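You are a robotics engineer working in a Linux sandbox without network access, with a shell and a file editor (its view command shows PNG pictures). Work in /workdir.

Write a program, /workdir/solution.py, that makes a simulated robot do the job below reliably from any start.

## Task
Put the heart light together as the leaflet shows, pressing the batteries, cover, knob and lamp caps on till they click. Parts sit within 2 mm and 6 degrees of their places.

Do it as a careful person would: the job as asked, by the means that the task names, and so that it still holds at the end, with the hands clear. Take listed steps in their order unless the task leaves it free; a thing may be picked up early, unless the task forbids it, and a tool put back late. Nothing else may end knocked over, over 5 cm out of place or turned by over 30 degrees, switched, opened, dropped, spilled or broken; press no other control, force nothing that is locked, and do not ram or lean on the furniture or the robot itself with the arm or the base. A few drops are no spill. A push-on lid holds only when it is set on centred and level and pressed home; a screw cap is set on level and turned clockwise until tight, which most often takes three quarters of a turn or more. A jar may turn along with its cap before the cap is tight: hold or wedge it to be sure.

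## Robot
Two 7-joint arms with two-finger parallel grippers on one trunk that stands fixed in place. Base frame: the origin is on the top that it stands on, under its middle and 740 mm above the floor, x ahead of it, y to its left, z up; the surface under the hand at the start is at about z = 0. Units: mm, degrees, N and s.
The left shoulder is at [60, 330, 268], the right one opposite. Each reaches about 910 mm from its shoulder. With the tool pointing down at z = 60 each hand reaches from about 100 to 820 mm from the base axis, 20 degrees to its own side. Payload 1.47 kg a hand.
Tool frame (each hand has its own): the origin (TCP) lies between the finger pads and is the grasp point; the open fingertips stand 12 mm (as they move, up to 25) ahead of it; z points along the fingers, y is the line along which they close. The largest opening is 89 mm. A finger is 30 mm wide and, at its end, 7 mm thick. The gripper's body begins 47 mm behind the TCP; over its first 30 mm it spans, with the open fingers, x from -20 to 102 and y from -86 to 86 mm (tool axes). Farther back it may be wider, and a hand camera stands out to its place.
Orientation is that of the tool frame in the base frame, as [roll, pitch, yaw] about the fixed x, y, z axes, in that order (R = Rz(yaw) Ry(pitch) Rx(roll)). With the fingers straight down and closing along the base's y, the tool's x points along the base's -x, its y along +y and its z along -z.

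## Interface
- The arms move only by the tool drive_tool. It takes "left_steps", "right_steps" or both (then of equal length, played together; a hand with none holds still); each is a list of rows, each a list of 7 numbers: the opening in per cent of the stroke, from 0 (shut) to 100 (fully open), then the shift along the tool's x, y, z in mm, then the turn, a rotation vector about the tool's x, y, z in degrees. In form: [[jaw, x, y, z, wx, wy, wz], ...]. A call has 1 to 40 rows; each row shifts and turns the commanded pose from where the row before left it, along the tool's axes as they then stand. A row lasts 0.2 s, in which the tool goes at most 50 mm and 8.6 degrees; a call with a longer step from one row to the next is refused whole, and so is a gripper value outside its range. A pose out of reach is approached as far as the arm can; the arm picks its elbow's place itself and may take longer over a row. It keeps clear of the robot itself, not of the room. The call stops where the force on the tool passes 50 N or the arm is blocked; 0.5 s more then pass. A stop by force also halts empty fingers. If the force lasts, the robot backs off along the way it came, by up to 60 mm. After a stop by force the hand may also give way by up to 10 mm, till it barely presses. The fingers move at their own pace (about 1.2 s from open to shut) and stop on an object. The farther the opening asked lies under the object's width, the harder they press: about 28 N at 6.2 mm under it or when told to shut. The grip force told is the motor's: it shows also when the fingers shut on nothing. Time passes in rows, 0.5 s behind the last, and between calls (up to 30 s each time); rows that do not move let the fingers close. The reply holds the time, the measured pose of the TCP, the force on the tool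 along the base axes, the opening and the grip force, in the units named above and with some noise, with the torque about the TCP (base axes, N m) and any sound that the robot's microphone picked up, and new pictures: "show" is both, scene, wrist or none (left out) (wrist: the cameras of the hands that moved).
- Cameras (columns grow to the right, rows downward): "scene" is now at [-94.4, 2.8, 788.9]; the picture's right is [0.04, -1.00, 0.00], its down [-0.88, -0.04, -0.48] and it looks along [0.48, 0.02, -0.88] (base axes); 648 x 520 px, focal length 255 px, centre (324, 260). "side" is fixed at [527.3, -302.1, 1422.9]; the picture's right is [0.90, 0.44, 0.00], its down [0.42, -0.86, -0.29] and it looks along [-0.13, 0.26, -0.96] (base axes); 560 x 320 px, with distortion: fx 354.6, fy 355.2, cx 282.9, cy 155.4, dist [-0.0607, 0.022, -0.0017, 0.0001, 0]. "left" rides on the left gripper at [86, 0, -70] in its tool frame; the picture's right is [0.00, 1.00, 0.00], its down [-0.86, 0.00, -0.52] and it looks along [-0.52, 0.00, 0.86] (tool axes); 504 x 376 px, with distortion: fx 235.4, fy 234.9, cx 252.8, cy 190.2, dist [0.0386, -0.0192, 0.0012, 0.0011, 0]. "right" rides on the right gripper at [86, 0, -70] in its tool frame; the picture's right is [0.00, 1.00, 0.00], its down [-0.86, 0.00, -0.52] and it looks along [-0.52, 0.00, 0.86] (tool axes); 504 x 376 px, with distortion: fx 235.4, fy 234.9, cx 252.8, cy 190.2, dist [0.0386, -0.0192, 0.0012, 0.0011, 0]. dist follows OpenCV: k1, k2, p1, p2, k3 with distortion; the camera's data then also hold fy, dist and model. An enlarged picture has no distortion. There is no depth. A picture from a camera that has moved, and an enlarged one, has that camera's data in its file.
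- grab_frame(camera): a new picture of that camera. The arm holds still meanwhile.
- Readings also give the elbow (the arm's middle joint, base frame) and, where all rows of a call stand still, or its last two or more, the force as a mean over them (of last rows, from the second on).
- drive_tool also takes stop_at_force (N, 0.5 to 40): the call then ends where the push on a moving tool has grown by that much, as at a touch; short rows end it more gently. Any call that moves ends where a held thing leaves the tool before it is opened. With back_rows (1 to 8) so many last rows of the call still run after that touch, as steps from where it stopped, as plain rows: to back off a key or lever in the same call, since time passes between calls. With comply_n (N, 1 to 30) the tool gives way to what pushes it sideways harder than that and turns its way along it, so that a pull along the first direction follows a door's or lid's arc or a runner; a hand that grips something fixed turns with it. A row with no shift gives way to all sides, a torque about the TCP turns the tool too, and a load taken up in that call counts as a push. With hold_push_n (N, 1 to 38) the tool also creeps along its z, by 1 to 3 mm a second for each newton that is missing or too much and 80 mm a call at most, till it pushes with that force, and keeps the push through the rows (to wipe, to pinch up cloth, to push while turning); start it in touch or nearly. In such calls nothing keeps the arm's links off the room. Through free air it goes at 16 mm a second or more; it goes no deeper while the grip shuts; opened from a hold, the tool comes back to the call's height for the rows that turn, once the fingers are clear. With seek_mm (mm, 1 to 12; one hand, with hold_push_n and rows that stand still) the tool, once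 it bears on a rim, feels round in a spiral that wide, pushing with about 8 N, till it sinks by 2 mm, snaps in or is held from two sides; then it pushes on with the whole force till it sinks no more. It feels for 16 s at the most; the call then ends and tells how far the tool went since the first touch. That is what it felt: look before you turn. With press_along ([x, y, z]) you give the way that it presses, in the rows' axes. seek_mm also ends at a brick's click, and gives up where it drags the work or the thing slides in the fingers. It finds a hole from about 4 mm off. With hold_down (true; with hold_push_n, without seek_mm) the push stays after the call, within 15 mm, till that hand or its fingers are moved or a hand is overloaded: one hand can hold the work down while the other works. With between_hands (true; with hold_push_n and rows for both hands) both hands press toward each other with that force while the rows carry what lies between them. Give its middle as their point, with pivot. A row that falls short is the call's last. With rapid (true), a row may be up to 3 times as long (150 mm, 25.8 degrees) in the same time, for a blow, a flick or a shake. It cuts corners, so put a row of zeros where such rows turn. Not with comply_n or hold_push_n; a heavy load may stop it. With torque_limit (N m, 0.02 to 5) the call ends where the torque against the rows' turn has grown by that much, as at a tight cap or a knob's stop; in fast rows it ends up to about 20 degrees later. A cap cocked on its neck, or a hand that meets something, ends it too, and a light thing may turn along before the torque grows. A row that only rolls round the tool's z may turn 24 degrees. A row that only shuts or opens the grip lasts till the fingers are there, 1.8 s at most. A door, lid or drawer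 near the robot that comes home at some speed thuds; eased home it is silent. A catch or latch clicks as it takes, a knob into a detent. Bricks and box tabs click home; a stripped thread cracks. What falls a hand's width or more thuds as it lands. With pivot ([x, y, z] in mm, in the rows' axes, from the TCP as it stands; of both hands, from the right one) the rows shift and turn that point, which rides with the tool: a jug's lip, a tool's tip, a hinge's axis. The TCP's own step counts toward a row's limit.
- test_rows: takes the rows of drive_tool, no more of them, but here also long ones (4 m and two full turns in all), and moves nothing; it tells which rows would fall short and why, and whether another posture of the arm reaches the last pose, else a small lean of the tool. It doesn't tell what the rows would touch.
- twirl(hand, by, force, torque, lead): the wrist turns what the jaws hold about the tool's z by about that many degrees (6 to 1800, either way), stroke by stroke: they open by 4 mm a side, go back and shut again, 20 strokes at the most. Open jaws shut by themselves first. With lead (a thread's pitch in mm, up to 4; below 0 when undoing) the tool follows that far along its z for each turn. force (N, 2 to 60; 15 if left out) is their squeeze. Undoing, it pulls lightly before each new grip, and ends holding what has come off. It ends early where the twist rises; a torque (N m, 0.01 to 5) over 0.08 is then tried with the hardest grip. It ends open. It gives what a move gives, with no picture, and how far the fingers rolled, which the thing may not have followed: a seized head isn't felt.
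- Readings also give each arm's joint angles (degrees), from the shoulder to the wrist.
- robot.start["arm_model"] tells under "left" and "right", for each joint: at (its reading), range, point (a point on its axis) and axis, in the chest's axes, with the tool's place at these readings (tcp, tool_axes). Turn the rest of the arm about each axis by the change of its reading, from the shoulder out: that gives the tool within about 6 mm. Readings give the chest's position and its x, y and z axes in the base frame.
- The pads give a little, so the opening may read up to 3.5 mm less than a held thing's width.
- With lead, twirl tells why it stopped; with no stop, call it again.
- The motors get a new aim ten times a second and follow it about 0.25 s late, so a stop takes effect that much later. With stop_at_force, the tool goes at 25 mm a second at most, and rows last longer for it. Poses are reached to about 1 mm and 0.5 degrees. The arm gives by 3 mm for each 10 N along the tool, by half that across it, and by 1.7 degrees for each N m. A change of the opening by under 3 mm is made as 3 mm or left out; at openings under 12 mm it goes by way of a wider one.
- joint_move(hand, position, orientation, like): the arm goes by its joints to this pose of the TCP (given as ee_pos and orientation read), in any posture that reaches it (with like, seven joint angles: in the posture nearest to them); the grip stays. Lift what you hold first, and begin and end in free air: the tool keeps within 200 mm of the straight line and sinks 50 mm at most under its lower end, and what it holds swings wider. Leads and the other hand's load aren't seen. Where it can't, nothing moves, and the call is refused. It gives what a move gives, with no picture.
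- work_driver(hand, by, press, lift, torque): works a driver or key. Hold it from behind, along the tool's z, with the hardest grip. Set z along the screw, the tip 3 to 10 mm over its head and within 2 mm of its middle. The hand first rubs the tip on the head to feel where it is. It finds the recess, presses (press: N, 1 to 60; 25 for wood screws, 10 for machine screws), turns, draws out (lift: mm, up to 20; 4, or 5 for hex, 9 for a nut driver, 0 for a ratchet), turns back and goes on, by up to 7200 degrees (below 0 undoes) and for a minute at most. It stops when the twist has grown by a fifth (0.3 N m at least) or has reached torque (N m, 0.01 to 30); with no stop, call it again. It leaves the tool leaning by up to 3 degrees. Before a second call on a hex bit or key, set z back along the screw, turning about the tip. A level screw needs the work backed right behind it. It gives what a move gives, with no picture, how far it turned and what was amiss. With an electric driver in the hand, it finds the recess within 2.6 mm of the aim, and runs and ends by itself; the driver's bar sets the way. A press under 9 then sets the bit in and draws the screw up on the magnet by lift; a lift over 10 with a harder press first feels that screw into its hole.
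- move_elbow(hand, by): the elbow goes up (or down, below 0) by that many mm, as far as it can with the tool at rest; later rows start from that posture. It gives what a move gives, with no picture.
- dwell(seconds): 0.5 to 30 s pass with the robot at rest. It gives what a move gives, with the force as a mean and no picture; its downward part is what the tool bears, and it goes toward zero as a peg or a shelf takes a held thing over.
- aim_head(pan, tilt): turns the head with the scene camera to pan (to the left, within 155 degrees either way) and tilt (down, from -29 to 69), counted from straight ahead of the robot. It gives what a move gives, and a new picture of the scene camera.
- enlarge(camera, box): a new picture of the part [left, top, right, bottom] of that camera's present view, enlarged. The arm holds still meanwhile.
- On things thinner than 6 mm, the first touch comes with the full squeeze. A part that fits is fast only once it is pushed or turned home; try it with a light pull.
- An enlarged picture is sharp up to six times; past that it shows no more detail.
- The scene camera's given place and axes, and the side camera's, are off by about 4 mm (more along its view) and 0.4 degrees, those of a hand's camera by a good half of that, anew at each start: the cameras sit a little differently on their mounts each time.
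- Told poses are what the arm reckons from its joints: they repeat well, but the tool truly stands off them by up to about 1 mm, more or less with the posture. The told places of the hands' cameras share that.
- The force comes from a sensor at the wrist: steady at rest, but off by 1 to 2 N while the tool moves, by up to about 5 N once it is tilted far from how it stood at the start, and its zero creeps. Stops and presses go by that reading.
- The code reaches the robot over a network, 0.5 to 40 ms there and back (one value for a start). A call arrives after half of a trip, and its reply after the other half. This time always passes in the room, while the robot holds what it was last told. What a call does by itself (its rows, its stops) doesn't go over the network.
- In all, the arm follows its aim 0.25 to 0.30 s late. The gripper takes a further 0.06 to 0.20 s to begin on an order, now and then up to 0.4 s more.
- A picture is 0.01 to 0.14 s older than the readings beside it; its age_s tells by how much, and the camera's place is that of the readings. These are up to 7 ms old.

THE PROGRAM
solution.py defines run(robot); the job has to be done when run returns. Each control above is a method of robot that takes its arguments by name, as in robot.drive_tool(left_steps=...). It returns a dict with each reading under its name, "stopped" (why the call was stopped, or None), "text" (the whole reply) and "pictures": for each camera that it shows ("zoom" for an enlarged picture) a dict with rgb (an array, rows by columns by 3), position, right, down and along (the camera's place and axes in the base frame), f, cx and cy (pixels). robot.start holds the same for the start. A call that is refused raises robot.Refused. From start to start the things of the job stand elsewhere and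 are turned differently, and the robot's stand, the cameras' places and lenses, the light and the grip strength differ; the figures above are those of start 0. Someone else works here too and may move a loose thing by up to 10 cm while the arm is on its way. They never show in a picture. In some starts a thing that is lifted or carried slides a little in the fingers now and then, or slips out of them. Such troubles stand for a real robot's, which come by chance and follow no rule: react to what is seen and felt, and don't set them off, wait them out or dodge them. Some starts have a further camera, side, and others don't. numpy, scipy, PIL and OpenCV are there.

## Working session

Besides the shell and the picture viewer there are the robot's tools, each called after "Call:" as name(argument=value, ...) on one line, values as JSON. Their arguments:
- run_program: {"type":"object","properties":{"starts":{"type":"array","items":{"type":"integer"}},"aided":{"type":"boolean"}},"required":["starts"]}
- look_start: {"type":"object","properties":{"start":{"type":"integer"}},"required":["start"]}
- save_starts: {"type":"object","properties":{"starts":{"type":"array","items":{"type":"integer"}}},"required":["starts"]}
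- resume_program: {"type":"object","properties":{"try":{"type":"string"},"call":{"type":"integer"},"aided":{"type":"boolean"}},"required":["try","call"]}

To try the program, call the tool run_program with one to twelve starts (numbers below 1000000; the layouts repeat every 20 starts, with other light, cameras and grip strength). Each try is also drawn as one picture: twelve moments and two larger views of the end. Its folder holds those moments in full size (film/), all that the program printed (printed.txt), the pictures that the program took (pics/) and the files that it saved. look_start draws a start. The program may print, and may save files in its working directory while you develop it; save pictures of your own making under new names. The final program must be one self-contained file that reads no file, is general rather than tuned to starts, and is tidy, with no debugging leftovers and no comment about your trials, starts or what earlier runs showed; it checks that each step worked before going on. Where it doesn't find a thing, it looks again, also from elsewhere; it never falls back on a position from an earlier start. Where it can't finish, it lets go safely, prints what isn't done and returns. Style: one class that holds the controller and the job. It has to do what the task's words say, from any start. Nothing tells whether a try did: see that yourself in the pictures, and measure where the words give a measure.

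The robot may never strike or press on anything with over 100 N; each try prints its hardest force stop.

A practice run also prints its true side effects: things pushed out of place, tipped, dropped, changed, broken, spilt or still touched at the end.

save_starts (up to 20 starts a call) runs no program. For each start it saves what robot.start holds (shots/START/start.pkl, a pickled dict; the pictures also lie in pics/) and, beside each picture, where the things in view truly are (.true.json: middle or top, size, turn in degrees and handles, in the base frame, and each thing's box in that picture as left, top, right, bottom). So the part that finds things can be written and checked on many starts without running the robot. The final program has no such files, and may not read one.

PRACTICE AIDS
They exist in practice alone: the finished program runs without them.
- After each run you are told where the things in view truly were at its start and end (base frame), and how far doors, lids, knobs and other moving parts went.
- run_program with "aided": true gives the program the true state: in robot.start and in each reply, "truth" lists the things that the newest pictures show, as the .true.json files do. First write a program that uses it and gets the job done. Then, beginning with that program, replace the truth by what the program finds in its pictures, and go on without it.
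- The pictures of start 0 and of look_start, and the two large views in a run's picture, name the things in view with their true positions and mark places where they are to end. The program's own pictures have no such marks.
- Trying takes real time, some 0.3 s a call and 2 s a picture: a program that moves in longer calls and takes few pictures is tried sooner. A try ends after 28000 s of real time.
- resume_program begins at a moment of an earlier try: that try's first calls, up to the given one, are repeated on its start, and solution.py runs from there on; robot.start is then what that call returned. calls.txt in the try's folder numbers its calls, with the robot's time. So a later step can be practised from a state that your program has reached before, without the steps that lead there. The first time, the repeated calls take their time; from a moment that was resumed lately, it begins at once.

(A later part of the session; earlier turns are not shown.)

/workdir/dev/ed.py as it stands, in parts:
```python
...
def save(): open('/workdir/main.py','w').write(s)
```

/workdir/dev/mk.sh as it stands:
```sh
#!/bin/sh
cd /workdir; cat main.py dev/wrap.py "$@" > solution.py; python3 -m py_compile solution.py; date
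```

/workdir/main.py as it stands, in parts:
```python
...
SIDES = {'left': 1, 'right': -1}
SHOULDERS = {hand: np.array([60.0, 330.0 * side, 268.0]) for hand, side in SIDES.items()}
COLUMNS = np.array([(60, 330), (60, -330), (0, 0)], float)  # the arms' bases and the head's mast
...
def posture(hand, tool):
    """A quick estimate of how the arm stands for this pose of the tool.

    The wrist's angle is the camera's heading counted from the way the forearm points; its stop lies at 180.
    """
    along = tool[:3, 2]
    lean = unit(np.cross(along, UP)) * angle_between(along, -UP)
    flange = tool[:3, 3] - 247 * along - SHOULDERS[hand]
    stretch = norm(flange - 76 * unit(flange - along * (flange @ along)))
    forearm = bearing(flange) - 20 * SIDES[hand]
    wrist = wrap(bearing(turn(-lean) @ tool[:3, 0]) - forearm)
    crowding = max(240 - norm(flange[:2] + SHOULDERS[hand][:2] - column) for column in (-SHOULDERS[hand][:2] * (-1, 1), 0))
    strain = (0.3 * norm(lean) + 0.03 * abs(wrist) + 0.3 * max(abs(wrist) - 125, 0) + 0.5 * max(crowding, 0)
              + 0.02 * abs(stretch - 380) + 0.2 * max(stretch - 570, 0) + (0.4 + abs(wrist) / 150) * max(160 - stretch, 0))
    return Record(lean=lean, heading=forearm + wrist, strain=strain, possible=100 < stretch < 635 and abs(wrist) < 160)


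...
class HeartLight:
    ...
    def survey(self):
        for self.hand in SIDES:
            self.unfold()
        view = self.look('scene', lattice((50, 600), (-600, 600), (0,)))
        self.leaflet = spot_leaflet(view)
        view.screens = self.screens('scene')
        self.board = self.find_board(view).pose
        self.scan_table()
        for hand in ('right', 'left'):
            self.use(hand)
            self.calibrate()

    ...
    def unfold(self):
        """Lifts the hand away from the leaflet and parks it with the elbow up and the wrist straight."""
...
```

```bash
cd /workdir && sed -n 880,1300p main.py
```

```text
        self.false_leads.append(part)
        raise RuntimeError('neither hand can get at it')

    def seat_poses(self, hand, load, seat, heights):
        """The poses of the hand that put its load on the seat, the easiest first."""
        kind, skin = KINDS[load.name], hand_points(load.width, load.width + 10)
        target = self.board @ frame(seat)
        angles = (0, 180) if kind.form == 'cover' else (0,)
        if kind.form == 'round':
            angles = np.arange(0, 360, 20) + bearing(self.aims[hand][:3, 0]) - bearing((target @ inv(load.grip))[:3, 0])
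        goals = [target @ spin(angle) @ inv(load.grip) for angle in angles]
        stances = [(posture(hand, goal), goal) for goal in goals
                   if tilt(goal) > 165 and clearance(heights, raised(goal, kind.release), skin) > 0]
        return [goal for stance, goal in sorted(stances, key=lambda pair: pair[0].strain) if stance.possible]

    def resting_poses(self):
        """The poses of the hand that put its load down where both hands reach, the best first."""
        kind, heights = KINDS[self.held.name], self.heights()
        uneven = cv2.morphologyEx(heights, cv2.MORPH_GRADIENT, disc(1)) > 0
        room = distance_transform_edt(~uneven & (heights <= MAT_TOP))
        spots = lattice(range(170, 520, 10), range(-300, 301, 10), (0,))
        spots[:, 2] = heights[map_cells(spots)]
        stretch = np.max([abs(norm(spots[:, :2] - shoulder[:2], axis=1) - 450) for shoulder in SHOULDERS.values()], 0)
        merit = np.minimum(room[map_cells(spots)], 130 if kind.form == 'heart' else 60)
        spot = spots[np.argmax(merit - 0.3 * np.maximum(stretch - 120, 0) - 0.02 * norm(spots - self.aim[:3, 3], axis=1))]
        load, skin = np.vstack(bodies_of(self.held.name, self.held.grip)), hand_points(self.held.width + 8)
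        choices = []
        for heading, pitch in product(range(0, 360, 20), range(-50, 36, 5)):
            goal = frame(axes=pointing_down(heading, pitch))
            goal[:3, 3] = spot - carry(goal, self.held.grip[:3, 3])
            goal = raised(goal, -clearance(heights, goal, load))
            drop = max(1 - clearance(heights, goal, skin), 0)
            stance, part = posture(self.hand, goal), goal @ self.held.grip
            fault = tilt(part)
            if fault > 30:
                fault = 60 + abs(fault - 90) + 0.2 * abs(angle_between(-part[:3, 2], spot - SHOULDERS[self.hand]) - 60)
            if stance.possible and drop < 10:
                choices.append((fault + 3 * drop + stance.strain, raised(goal, drop)))
        return [goal for _, goal in sorted(choices, key=lambda choice: choice[0])]

    def board_bodies(self):
        fitted = [body for name, seat in self.fitted for body in bodies_of(name, frame(seat))]
        return [carry(self.board, body) for body in [SLAB] + BULBS + HOLDER + SHAFT + fitted]

    def heights(self, without=None):
        """A map of how high everything on the table stands."""
        bodies = self.board_bodies()
        bodies += [body for part in self.loose if part is not without for body in bodies_of(part.name, part.pose)]
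        bodies += [carry(self.leaflet, lattice((z / 1.9 - 15, 170), (-225, 225), (z,))) for z in range(10, 290, 10)]
        things = np.zeros(MAP_SHAPE, np.float32)
        for body in sorted(bodies, key=lambda body: body[:, 2].max()):
            draw(things, MAP_CORNER, [body], body[:, 2].max())
        return np.maximum(self.ground, cv2.dilate(things, disc(2)))

    def lifts(self, tools):
        """How far each pose must be raised for the hand and its load to pass well over everything."""
        heights = cv2.dilate(np.maximum(self.heights(), 36), np.ones((37, 37), np.uint8))
        load = bodies_of(self.held.name, self.held.grip) if self.held else []
        points = np.vstack([hand_points(self.held.width if self.held else self.openings[self.hand])] + load)
        return [max(10 - clearance(heights, tool, points), 0) for tool in tools]

    def above_all(self, tool):
        return raised(tool, self.lifts([tool])[0])

    def route(self, goal):
        """Poses that lead to goal over the table's things, round the robot's columns and not past the wrist's stop."""
        pivot = self.held.grip[:3, 3] if self.held else np.zeros(3)
        start, end = (np.r_[carry(tool, pivot), stance.lean, stance.heading]
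                      for tool in (self.aim, goal) for stance in [posture(self.hand, tool)])
        count = int(max(norm((end - start)[:3]) / 32, norm((end - start)[3:]) / 7.5)) + 2
        tools = [frame(state[:3], turn(state[3:6]) @ pointing_down(state[6])) @ frame(-pivot)
                 for state in np.linspace(start, end, count)]
        for column in COLUMNS:
            back, room = (247, 280) if np.allclose(column, SHOULDERS[self.hand][:2]) else (0, 200)
            away = np.array([backed(tool, back)[:2, 3] - column for tool in tools])
            gaps = norm(away, axis=1)
            shortfalls = np.maximum(np.linspace(min(gaps[0], room), min(gaps[-1], room), count) - gaps, 0)
            tools = [frame((*push, 0)) @ tool for tool, push in zip(tools, unit(away) * shortfalls[:, None])]
        return [raised(tool, lift) for tool, lift in zip(tools, maximum_filter1d(self.lifts(tools), 3))] + [goal]

    # ------------------------------------------------------------ seeing

    def camera_data(self, name):
        picture = self.robot.start['pictures'].get(name) or self.robot.grab_frame(camera=name)['pictures'][name]
        pose = frame(picture['position'], axes_from(unit(np.array(picture['along'])), 1e3 * np.array(picture['right'])))
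        return Record(mount=inv(self.tool(name)) @ pose if name in SIDES else pose, f=picture['f'],
                      centre=np.array([picture['cx'], picture['cy']]), size=np.array(picture['rgb'].shape[1::-1]))

    def look(self, name, points=None):
        """An undistorted view from that camera, enlarged on the points if there are any."""
        camera = self.cameras[name]
        pose = self.tool(name) @ camera.mount if name in SIDES else camera.mount
        middle = half = camera.size / 2
        if points is not None:
            spots = pixels(Record(pose=pose, f=camera.f, centre=camera.centre), points)
            half = half * np.clip(max(np.ptp(spots, axis=0) / camera.size), 1 / 6, 1)
            middle = np.clip((spots.min(0) + spots.max(0)) / 2, half, camera.size - half)
        box = [round(edge) for edge in np.r_[middle - half, middle + half]]
        picture = self.robot.enlarge(camera=name, box=box)['pictures']['zoom']
        return Record(camera=name, rgb=np.float32(picture['rgb']), pose=pose, f=picture['f'],
                      centre=np.array([picture['cx'], picture['cy']]) - 0.5, screens=self.screens(name))

    def look_at(self, name, pose):
        radius = norm(np.vstack(KINDS[name].bodies), axis=1).max() + 10
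        return self.look(self.hand, pose[:3, 3] + radius * unit(lattice(*[(-1, 0, 1)] * 3)))

    def screens(self, camera):
        """The bodies that block a camera's view: the leaflet, and a hand's own fingers."""
        if camera == 'scene':
            return [] if self.leaflet is None else [carry(self.leaflet, LEAFLET)]
        return [carry(self.tool(camera), body) for body in finger_bodies(self.reading[camera + '_gripper_width'])]

    def scan_table(self):
        for side in (1, -1):
            self.take_stock(self.look('scene', lattice((50, 560), (-60 * side, 620 * side), (0,))), 'red heart', 'silver heart')

    def take_stock(self, view, *wanted):
        """Enters what a wide view shows into the map and the list of loose parts; hearts only if they are wanted."""
        for name in wanted:
            if KINDS[name].form == 'heart' and name not in dict(self.fitted):
                found = spot_heart(view, name, (19,) if view.camera == 'scene' else (19, 8, 40))
                if found.score > 0.45:
                    self.loose = [part for part in self.loose if part.name != name] + [Record(name=name, pose=found.pose, doubt=0)]
        top = top_view(view, MAT_TOP)
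        self.mask_known_things(top)
        self.map_ground(top)
        found = list(spot_small_parts(top))
        for part in found:
            foot = KINDS[part.name].foot
            place = seen_at_height(view, part.pose[:3, 3], BOARD_TOP + foot)
            if np.any(abs(carry(inv(self.board), place)[:2]) > SLAB.max(0)[:2]):
                place = seen_at_height(view, place, min(self.ground[map_cells(place)], MAT_TOP) + foot)
            part.pose[:3, 3] = place
        in_view = np.zeros(MAP_SHAPE, np.uint8)
        in_view[top.window] = top.seen
        in_view = cv2.erode(in_view, disc(20))
        self.loose = found + [part for part in self.loose if KINDS[part.name].form == 'heart' or not (
            in_view[map_cells(part.pose[:3, 3])] or any(distance(part.pose, new.pose) < 18 for new in found))]

    def mask_known_things(self, top):
        """Takes the leaflet, the robot, the hearts and the board's fittings out of a top view's colours."""
        blind = [carry(self.leaflet, LEAFLET * (1, 1, 0.4))] + [lathe([(66, 0), (52, 90)], column) for column in COLUMNS]
        top.seen &= ~hidden_by(top, blind + (self.board_bodies() if top.view.camera == 'scene' else []), 3)
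        known = [(name, self.board @ frame(seat)) for name, seat in self.fitted]
        known += [(part.name, part.pose) for part in self.loose if KINDS[part.name].form == 'heart']
        for colour in top.masks:
            shades = ('white', 'black') if colour == 'grey' else (colour,)
            bodies = [body for name, pose in known if KINDS[name].colour in shades for body in bodies_of(name, pose)]
            if colour == 'grey':
                bodies += [carry(self.board, body) for body in BULBS + HOLDER + SHAFT]
            top.masks[colour] &= top.seen & ~hidden_by(top, bodies, 2)

    def map_ground(self, top):
        """Notes where the bare table, the mats and the cloths are; small gaps take the nearest height."""
        masks = top.masks
        cloth = opened(closed(masks['red'] | masks['orange'] | masks['yellow'], 4), 24)
        mat = opened(masks['mat'] | masks['navy'], 4)
        heights = np.where(cloth, CLOTH_TOP, MAT_TOP * mat)
        gaps, nearest = distance_transform_edt(~(cloth | mat | opened(masks['table'], 2)), return_indices=True)
        self.ground[top.window] = np.where(top.seen & (gaps < 30), heights[tuple(nearest)], self.ground[top.window])

    def forget(self, part):
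        self.loose = [other for other in self.loose if other.name != part.name or distance(other.pose, part.pose) > 10]

    def board_outlines(self):
        names = dict(self.fitted)
        white = (HOLDER if 'cover' not in names else []) + (SHAFT if 'knob' not in names else [])
        white += BULBS if 'red heart' not in names else []
        outlines = [feature('navy', [SLAB])] + ([feature('white', white)] if white else [])
        return outlines + [feature(KINDS[name].colour, bodies_of(name, frame(seat)))
                           for name, seat in self.fitted if name in ('cover', 'knob', 'yellow cap')]

    def find_board(self, view):
        rim = [SLAB * 1.12]
        poses = search_shape(top_view(view, BOARD_TOP), 'navy', [SLAB], rim, range(0, 180, 5), 2)
        guesses = [raised(pose, -BOARD_TOP) @ spin(angle) for pose in poses for angle in range(0, 360, 90)]
        found = best_of(fit([view], self.board_outlines(), guess, (9, 9, 0.3, 0.1, 0.1, 9), (9, 6, 4, 2, 1.5))
                        for guess in guesses)
        if found.score < 0.25:
            raise RuntimeError('the lamp board is not to be seen')
        return found

    def measure_board(self):
        """Measures the board anew, looking wider if it has been moved; returns the hand camera's view."""
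        view = self.look(self.hand)
        load = bodies_of(self.held.name, self.tool() @ self.held.grip) if self.held else []
        screened = Record(**{**vars(view), 'screens': view.screens + load})
        found = fit([screened], self.board_outlines(), self.board, (4, 4, 0.05, 0.02, 0.02, 2))
        if found.score < 0.35:
            self.park()
            found = self.find_board(self.look('scene', lattice((100, 600), (-350, 350), (0,))))
        self.board = found.pose
        return view

    def board_lookouts(self):
        middle = self.board[:3, 3] + 150 * UP
        arm = bearing(middle - SHOULDERS[self.hand])
        return [frame(middle, pointing_down(arm + SIDES[self.hand] * wrist)) @ frame((25, 0, 0)) for wrist in (100, -15, -130)]

    def calibrate(self):
        """Finds how the camera truly sits on the working hand, from views of the board from three sides."""
        sightings = []
        for tool in self.board_lookouts():
            if self.try_travel([self.above_all(tool)]):
                view = self.look(self.hand)
                found = fit([view], self.board_outlines(), self.find_board(view).pose, (6, 6, 6, 1, 1, 2), (5, 3, 2, 1, 0.7))
                sightings.append((view.pose, found))
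        if len(sightings) < 2:
            raise RuntimeError('the hand cannot get over the board')

        def corrected(change):
            return frame(change[:3], turn(change[3:6])), self.board @ frame(change[6:9], turn(change[9:]))

        def faults(change):
            trim, board = corrected(change)
            off = [misses(seen.edges, eye @ inv(eye @ trim) @ board) * seen.edges.trust / seen.edges.noise
                   / (1 + (misses(seen.edges, seen.pose) / (2 * seen.edges.noise)) ** 4) for eye, seen in sightings]
            return np.concatenate(off + [3 * change / (3, 3, 3, 0.3, 0.3, 0.3, 30, 30, 0.05, 0.03, 0.03, 10)])

        trim, self.board = corrected(least_squares(faults, np.zeros(12)).x)
        self.cameras[self.hand].mount = self.cameras[self.hand].mount @ trim

    def measure_part(self, part, views):
        """Sets a loose part's pose from close views."""
        kind = KINDS[part.name]
        rough = fit(views, [kind.outline], part.pose, (6, 6, 3, 2, 2, 8), (7, 4, 2)).pose
        guesses = [frame(rough[:3, 3], axes) for axes in ways_to_lie(part.name)] + [rough]
        found = best_of((fit(views, [kind.outline], guess, (4, 4, 3, 10, 10, 10)) for guess in guesses), 0.9)
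        if found.score < 0.4 or fit(views[-1:], [kind.outline], found.pose, [0.3] * 6, (1,)).score < 0.35:
            self.false_leads.append(part)
            self.forget(part)
            raise RuntimeError('it is not where it was seen')
        pose = found.pose
        if kind.form == 'round' and tilt(pose) < 6:
            pose = fit(views, [kind.outline], frame(pose[:3, 3]), (2, 2, 2, 0.01, 0.01, 0.01), (1, 0.6)).pose
            pose = frame(pose[:3, 3])
        if kind.form == 'battery' and nub_ahead(views, pose) < 0:
            pose = pose @ spin(180)
        part.pose = settled(part.name, pose)
        return found

    def measure_held(self):
        """Checks how the held part lies in the fingers; it can only have slid along the pads."""
        kind, tool = KINDS[self.held.name], self.tool()
        expected = tool @ self.held.grip
        views = [self.look_at(self.held.name, expected)]
        found = fit(views, [kind.outline], expected, (0.4, 1, 0.2, 0.5, 0.5, 1.5), (2, 1, 0.6), tool[:3, :3])
        slid = best_of(fit(views, [kind.outline], tool @ frame(shift) @ self.held.grip, (5, 1, 5, 1.5, 10, 1.5),
                           (6, 4, 2, 1, 0.6), tool[:3, :3]) for shift in ((0, 0, 0), (5, 0, 0), (-5, 0, 0), (0, 0, 5)))
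        if slid.score > found.score + 0.08:
            found = slid
        if found.score > 0.3:
            flip = kind.form == 'battery' and nub_ahead(views, found.pose) < 0
            self.held.grip = inv(tool) @ settled(self.held.name, found.pose @ spin(180 * flip), -tool[:3, 2])
        return found

    # ------------------------------------------------------------ moving

    @property
    def aim(self):
        """The pose that the working hand was last told."""
        return self.aims[self.hand]

    def tool(self, hand=None):
        hand = hand or self.hand
        axes = Rotation.from_euler('xyz', self.reading[hand + '_orientation'], degrees=True).as_matrix()
        return frame(self.reading[hand + '_ee_pos'], axes)

    def heard_click(self):
        return any(sound in str(self.reading.get('heard')) for sound in ('snap', 'click'))

    def rows(self, poses):
        jaw = min(100 * self.openings[self.hand] / FULL_OPENING, 100)
        steps = [inv(before) @ after for before, after in zip([self.aim] + poses, poses)]
        return {self.hand + '_steps': [np.r_[jaw, step[:3, 3], turn_of(step)].tolist() for step in steps]}

    def can_follow(self, poses):
        every = len(poses) // 36 + 1
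        return 'fall short' not in self.robot.test_rows(**self.rows(poses[:-2:every] + poses[-2:]))['text']

    def drive(self, goals, pace, **options):
        """Drives the working hand through these poses by pace a row; tells whether nothing stopped it."""
        poses = []
        for start, goal in zip([self.aim] + goals, goals):
            count = int(max(distance(start, goal) / pace, twist(start, goal) / min(8.4, pace))) + 1
            poses += [between(start, goal, (k + 1) / count) for k in range(count)]
        for first in range(0, len(poses), 40):
            batch = poses[first:first + 40]
            self.reading = self.robot.drive_tool(**self.rows(batch), **options)
            self.track_aim(batch[-1])
            self.check_load()
            if self.reading['stopped']:
                return False
        return True

    def track_aim(self, told):
        """The rows add up in the robot, which doesn't tell their sum: it is estimated from where the hand comes to rest."""
        tool = self.tool()
        lost = self.reading['stopped'] or distance(tool, told) > 1.3 or twist(tool, told) > 0.9
        self.aims[self.hand] = tool if lost else between(told, tool, 0.3)

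    def check_load(self):
        """Fingers that have got to the opening asked hold nothing."""
        if self.held and self.reading[self.hand + '_gripper_width'] < self.openings[self.hand] + 1.5:
            self.held = None
            raise RuntimeError('it slipped out of the fingers')

    def move(self, goals, pace=40):
        if not self.drive(goals, pace) or distance(self.aim, goals[-1]) > 12:
            raise RuntimeError('the arm was stopped on its way')

    def feel(self, goals, force, pace):
        """Moves till the push on the hand has grown by force; tells whether the way was free."""
        return self.drive(goals, pace, stop_at_force=force)

    def grip(self, opening):
        self.openings[self.hand] = opening
        self.reading = self.robot.drive_tool(**self.rows([self.aim] * 3))

    def travel(self, goal):
        self.move(self.route(goal) + [goal])
        self.raise_elbow()

    def raise_elbow(self):
        """The elbow sags sideways over long moves; this keeps it up and off the room."""
        shoulder = SHOULDERS[self.hand]
        sideways = unit(np.cross(UP, backed(self.aim, 247)[:3, 3] - shoulder))
        if abs((self.reading[self.hand + '_elbow'] - shoulder) @ sideways) > 130:
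            self.reading = self.robot.move_elbow(hand=self.hand, by=300)

    def try_travel(self, goals, onward=()):
        """Travels to the first of these poses that the arm can reach and go onward from; tells whether there was one."""
        for goal in goals:
            if posture(self.hand, goal).possible and self.can_follow(self.route(goal) + list(onward)):
                self.travel(goal)
                return True
        return False

    def unfold(self):
        """Lifts the hand away from the leaflet and parks it with the elbow up and the wrist straight."""
        high = self.aim.copy()
        high[0, 3], high[2, 3] = min(high[0, 3], 400), 370
        self.drive([high], 40)
        side, goal = SIDES[self.hand], lookout(self.hand, PARKING[0], 380, 350)
        self.reading = self.robot.joint_move(hand=self.hand, position=goal[:3, 3].tolist(), like=[-PARKING[0], -15, 0, 115, 0, 80, 0],
                                             orientation=[180, 0, side * PARKING[0]])
        self.aims[self.hand] = self.tool()

    def park(self):
        goal = lookout(self.hand, *PARKING)
        if distance(self.aim, goal) > 160:
            self.travel(goal)

    def use(self, hand):
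        if hand != self.hand:
            self.park()
            self.hand = hand


def run(robot):
    HeartLight(robot).assemble()
```

```bash
cd /workdir && cat > /tmp/e.py <<'EOF'
from dev.ed import *
rep("""    crowding = max(240 - norm(flange[:2] + SHOULDERS[hand][:2] - column) for column in (-SHOULDERS[hand][:2] * (-1, 1), 0))
""","""    others = [column - SHOULDERS[hand][:2] for column in COLUMNS if column[1] != SHOULDERS[hand][1]]
    crowding = 240 - norm(flange[:2] - others, axis=1).min()
""")
rep("""        for self.hand in SIDES:
            self.unfold()
""","""        for hand in SIDES:
            self.hand = hand
            self.unfold()
""")
save()
EOF
cp /tmp/e.py e_tmp.py && python3 e_tmp.py && rm e_tmp.py && dev/mk.sh && cat dev/brief.py
```

```text
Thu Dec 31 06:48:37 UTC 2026
import sys,glob,re
for n in sys.argv[1:]:
  for d in sorted(glob.glob('/workdir/runs/%03d_*'%int(n)),key=lambda d:int(re.findall(r'start(\d+)',d)[0])):
    o=[];last=None;k=0;c=0;t=0
    for l in open(d+'/out.txt'):
        m=re.match(r'\s+#(\d+) ([\d.]+ )?',l)
        if m: c=int(m[1]);t=m[2] or t
        if l.startswith(' ! '):
            msg=l[3:].strip().split(' ',1)[1]
            if msg!=last: o.append('[s%d #%d %s]'%(k,c,msg[:32]))
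            last=msg;continue
        last=None
        if l.startswith(' * do_step'): k+=1
        if l.startswith(' * set_aside'): o.append('(s%d #%d aside)'%(k,c))
        if 'Error' in l: o.append(l.strip()[:150])
        if l.startswith('real'): o.append('real %d cpu %d'%tuple(float(x) for x in l.split()[1::2]))
    print(d.split('/')[-1],'done',k,'t',t,' '.join(o[:14]+o[14:][-2:]))
```

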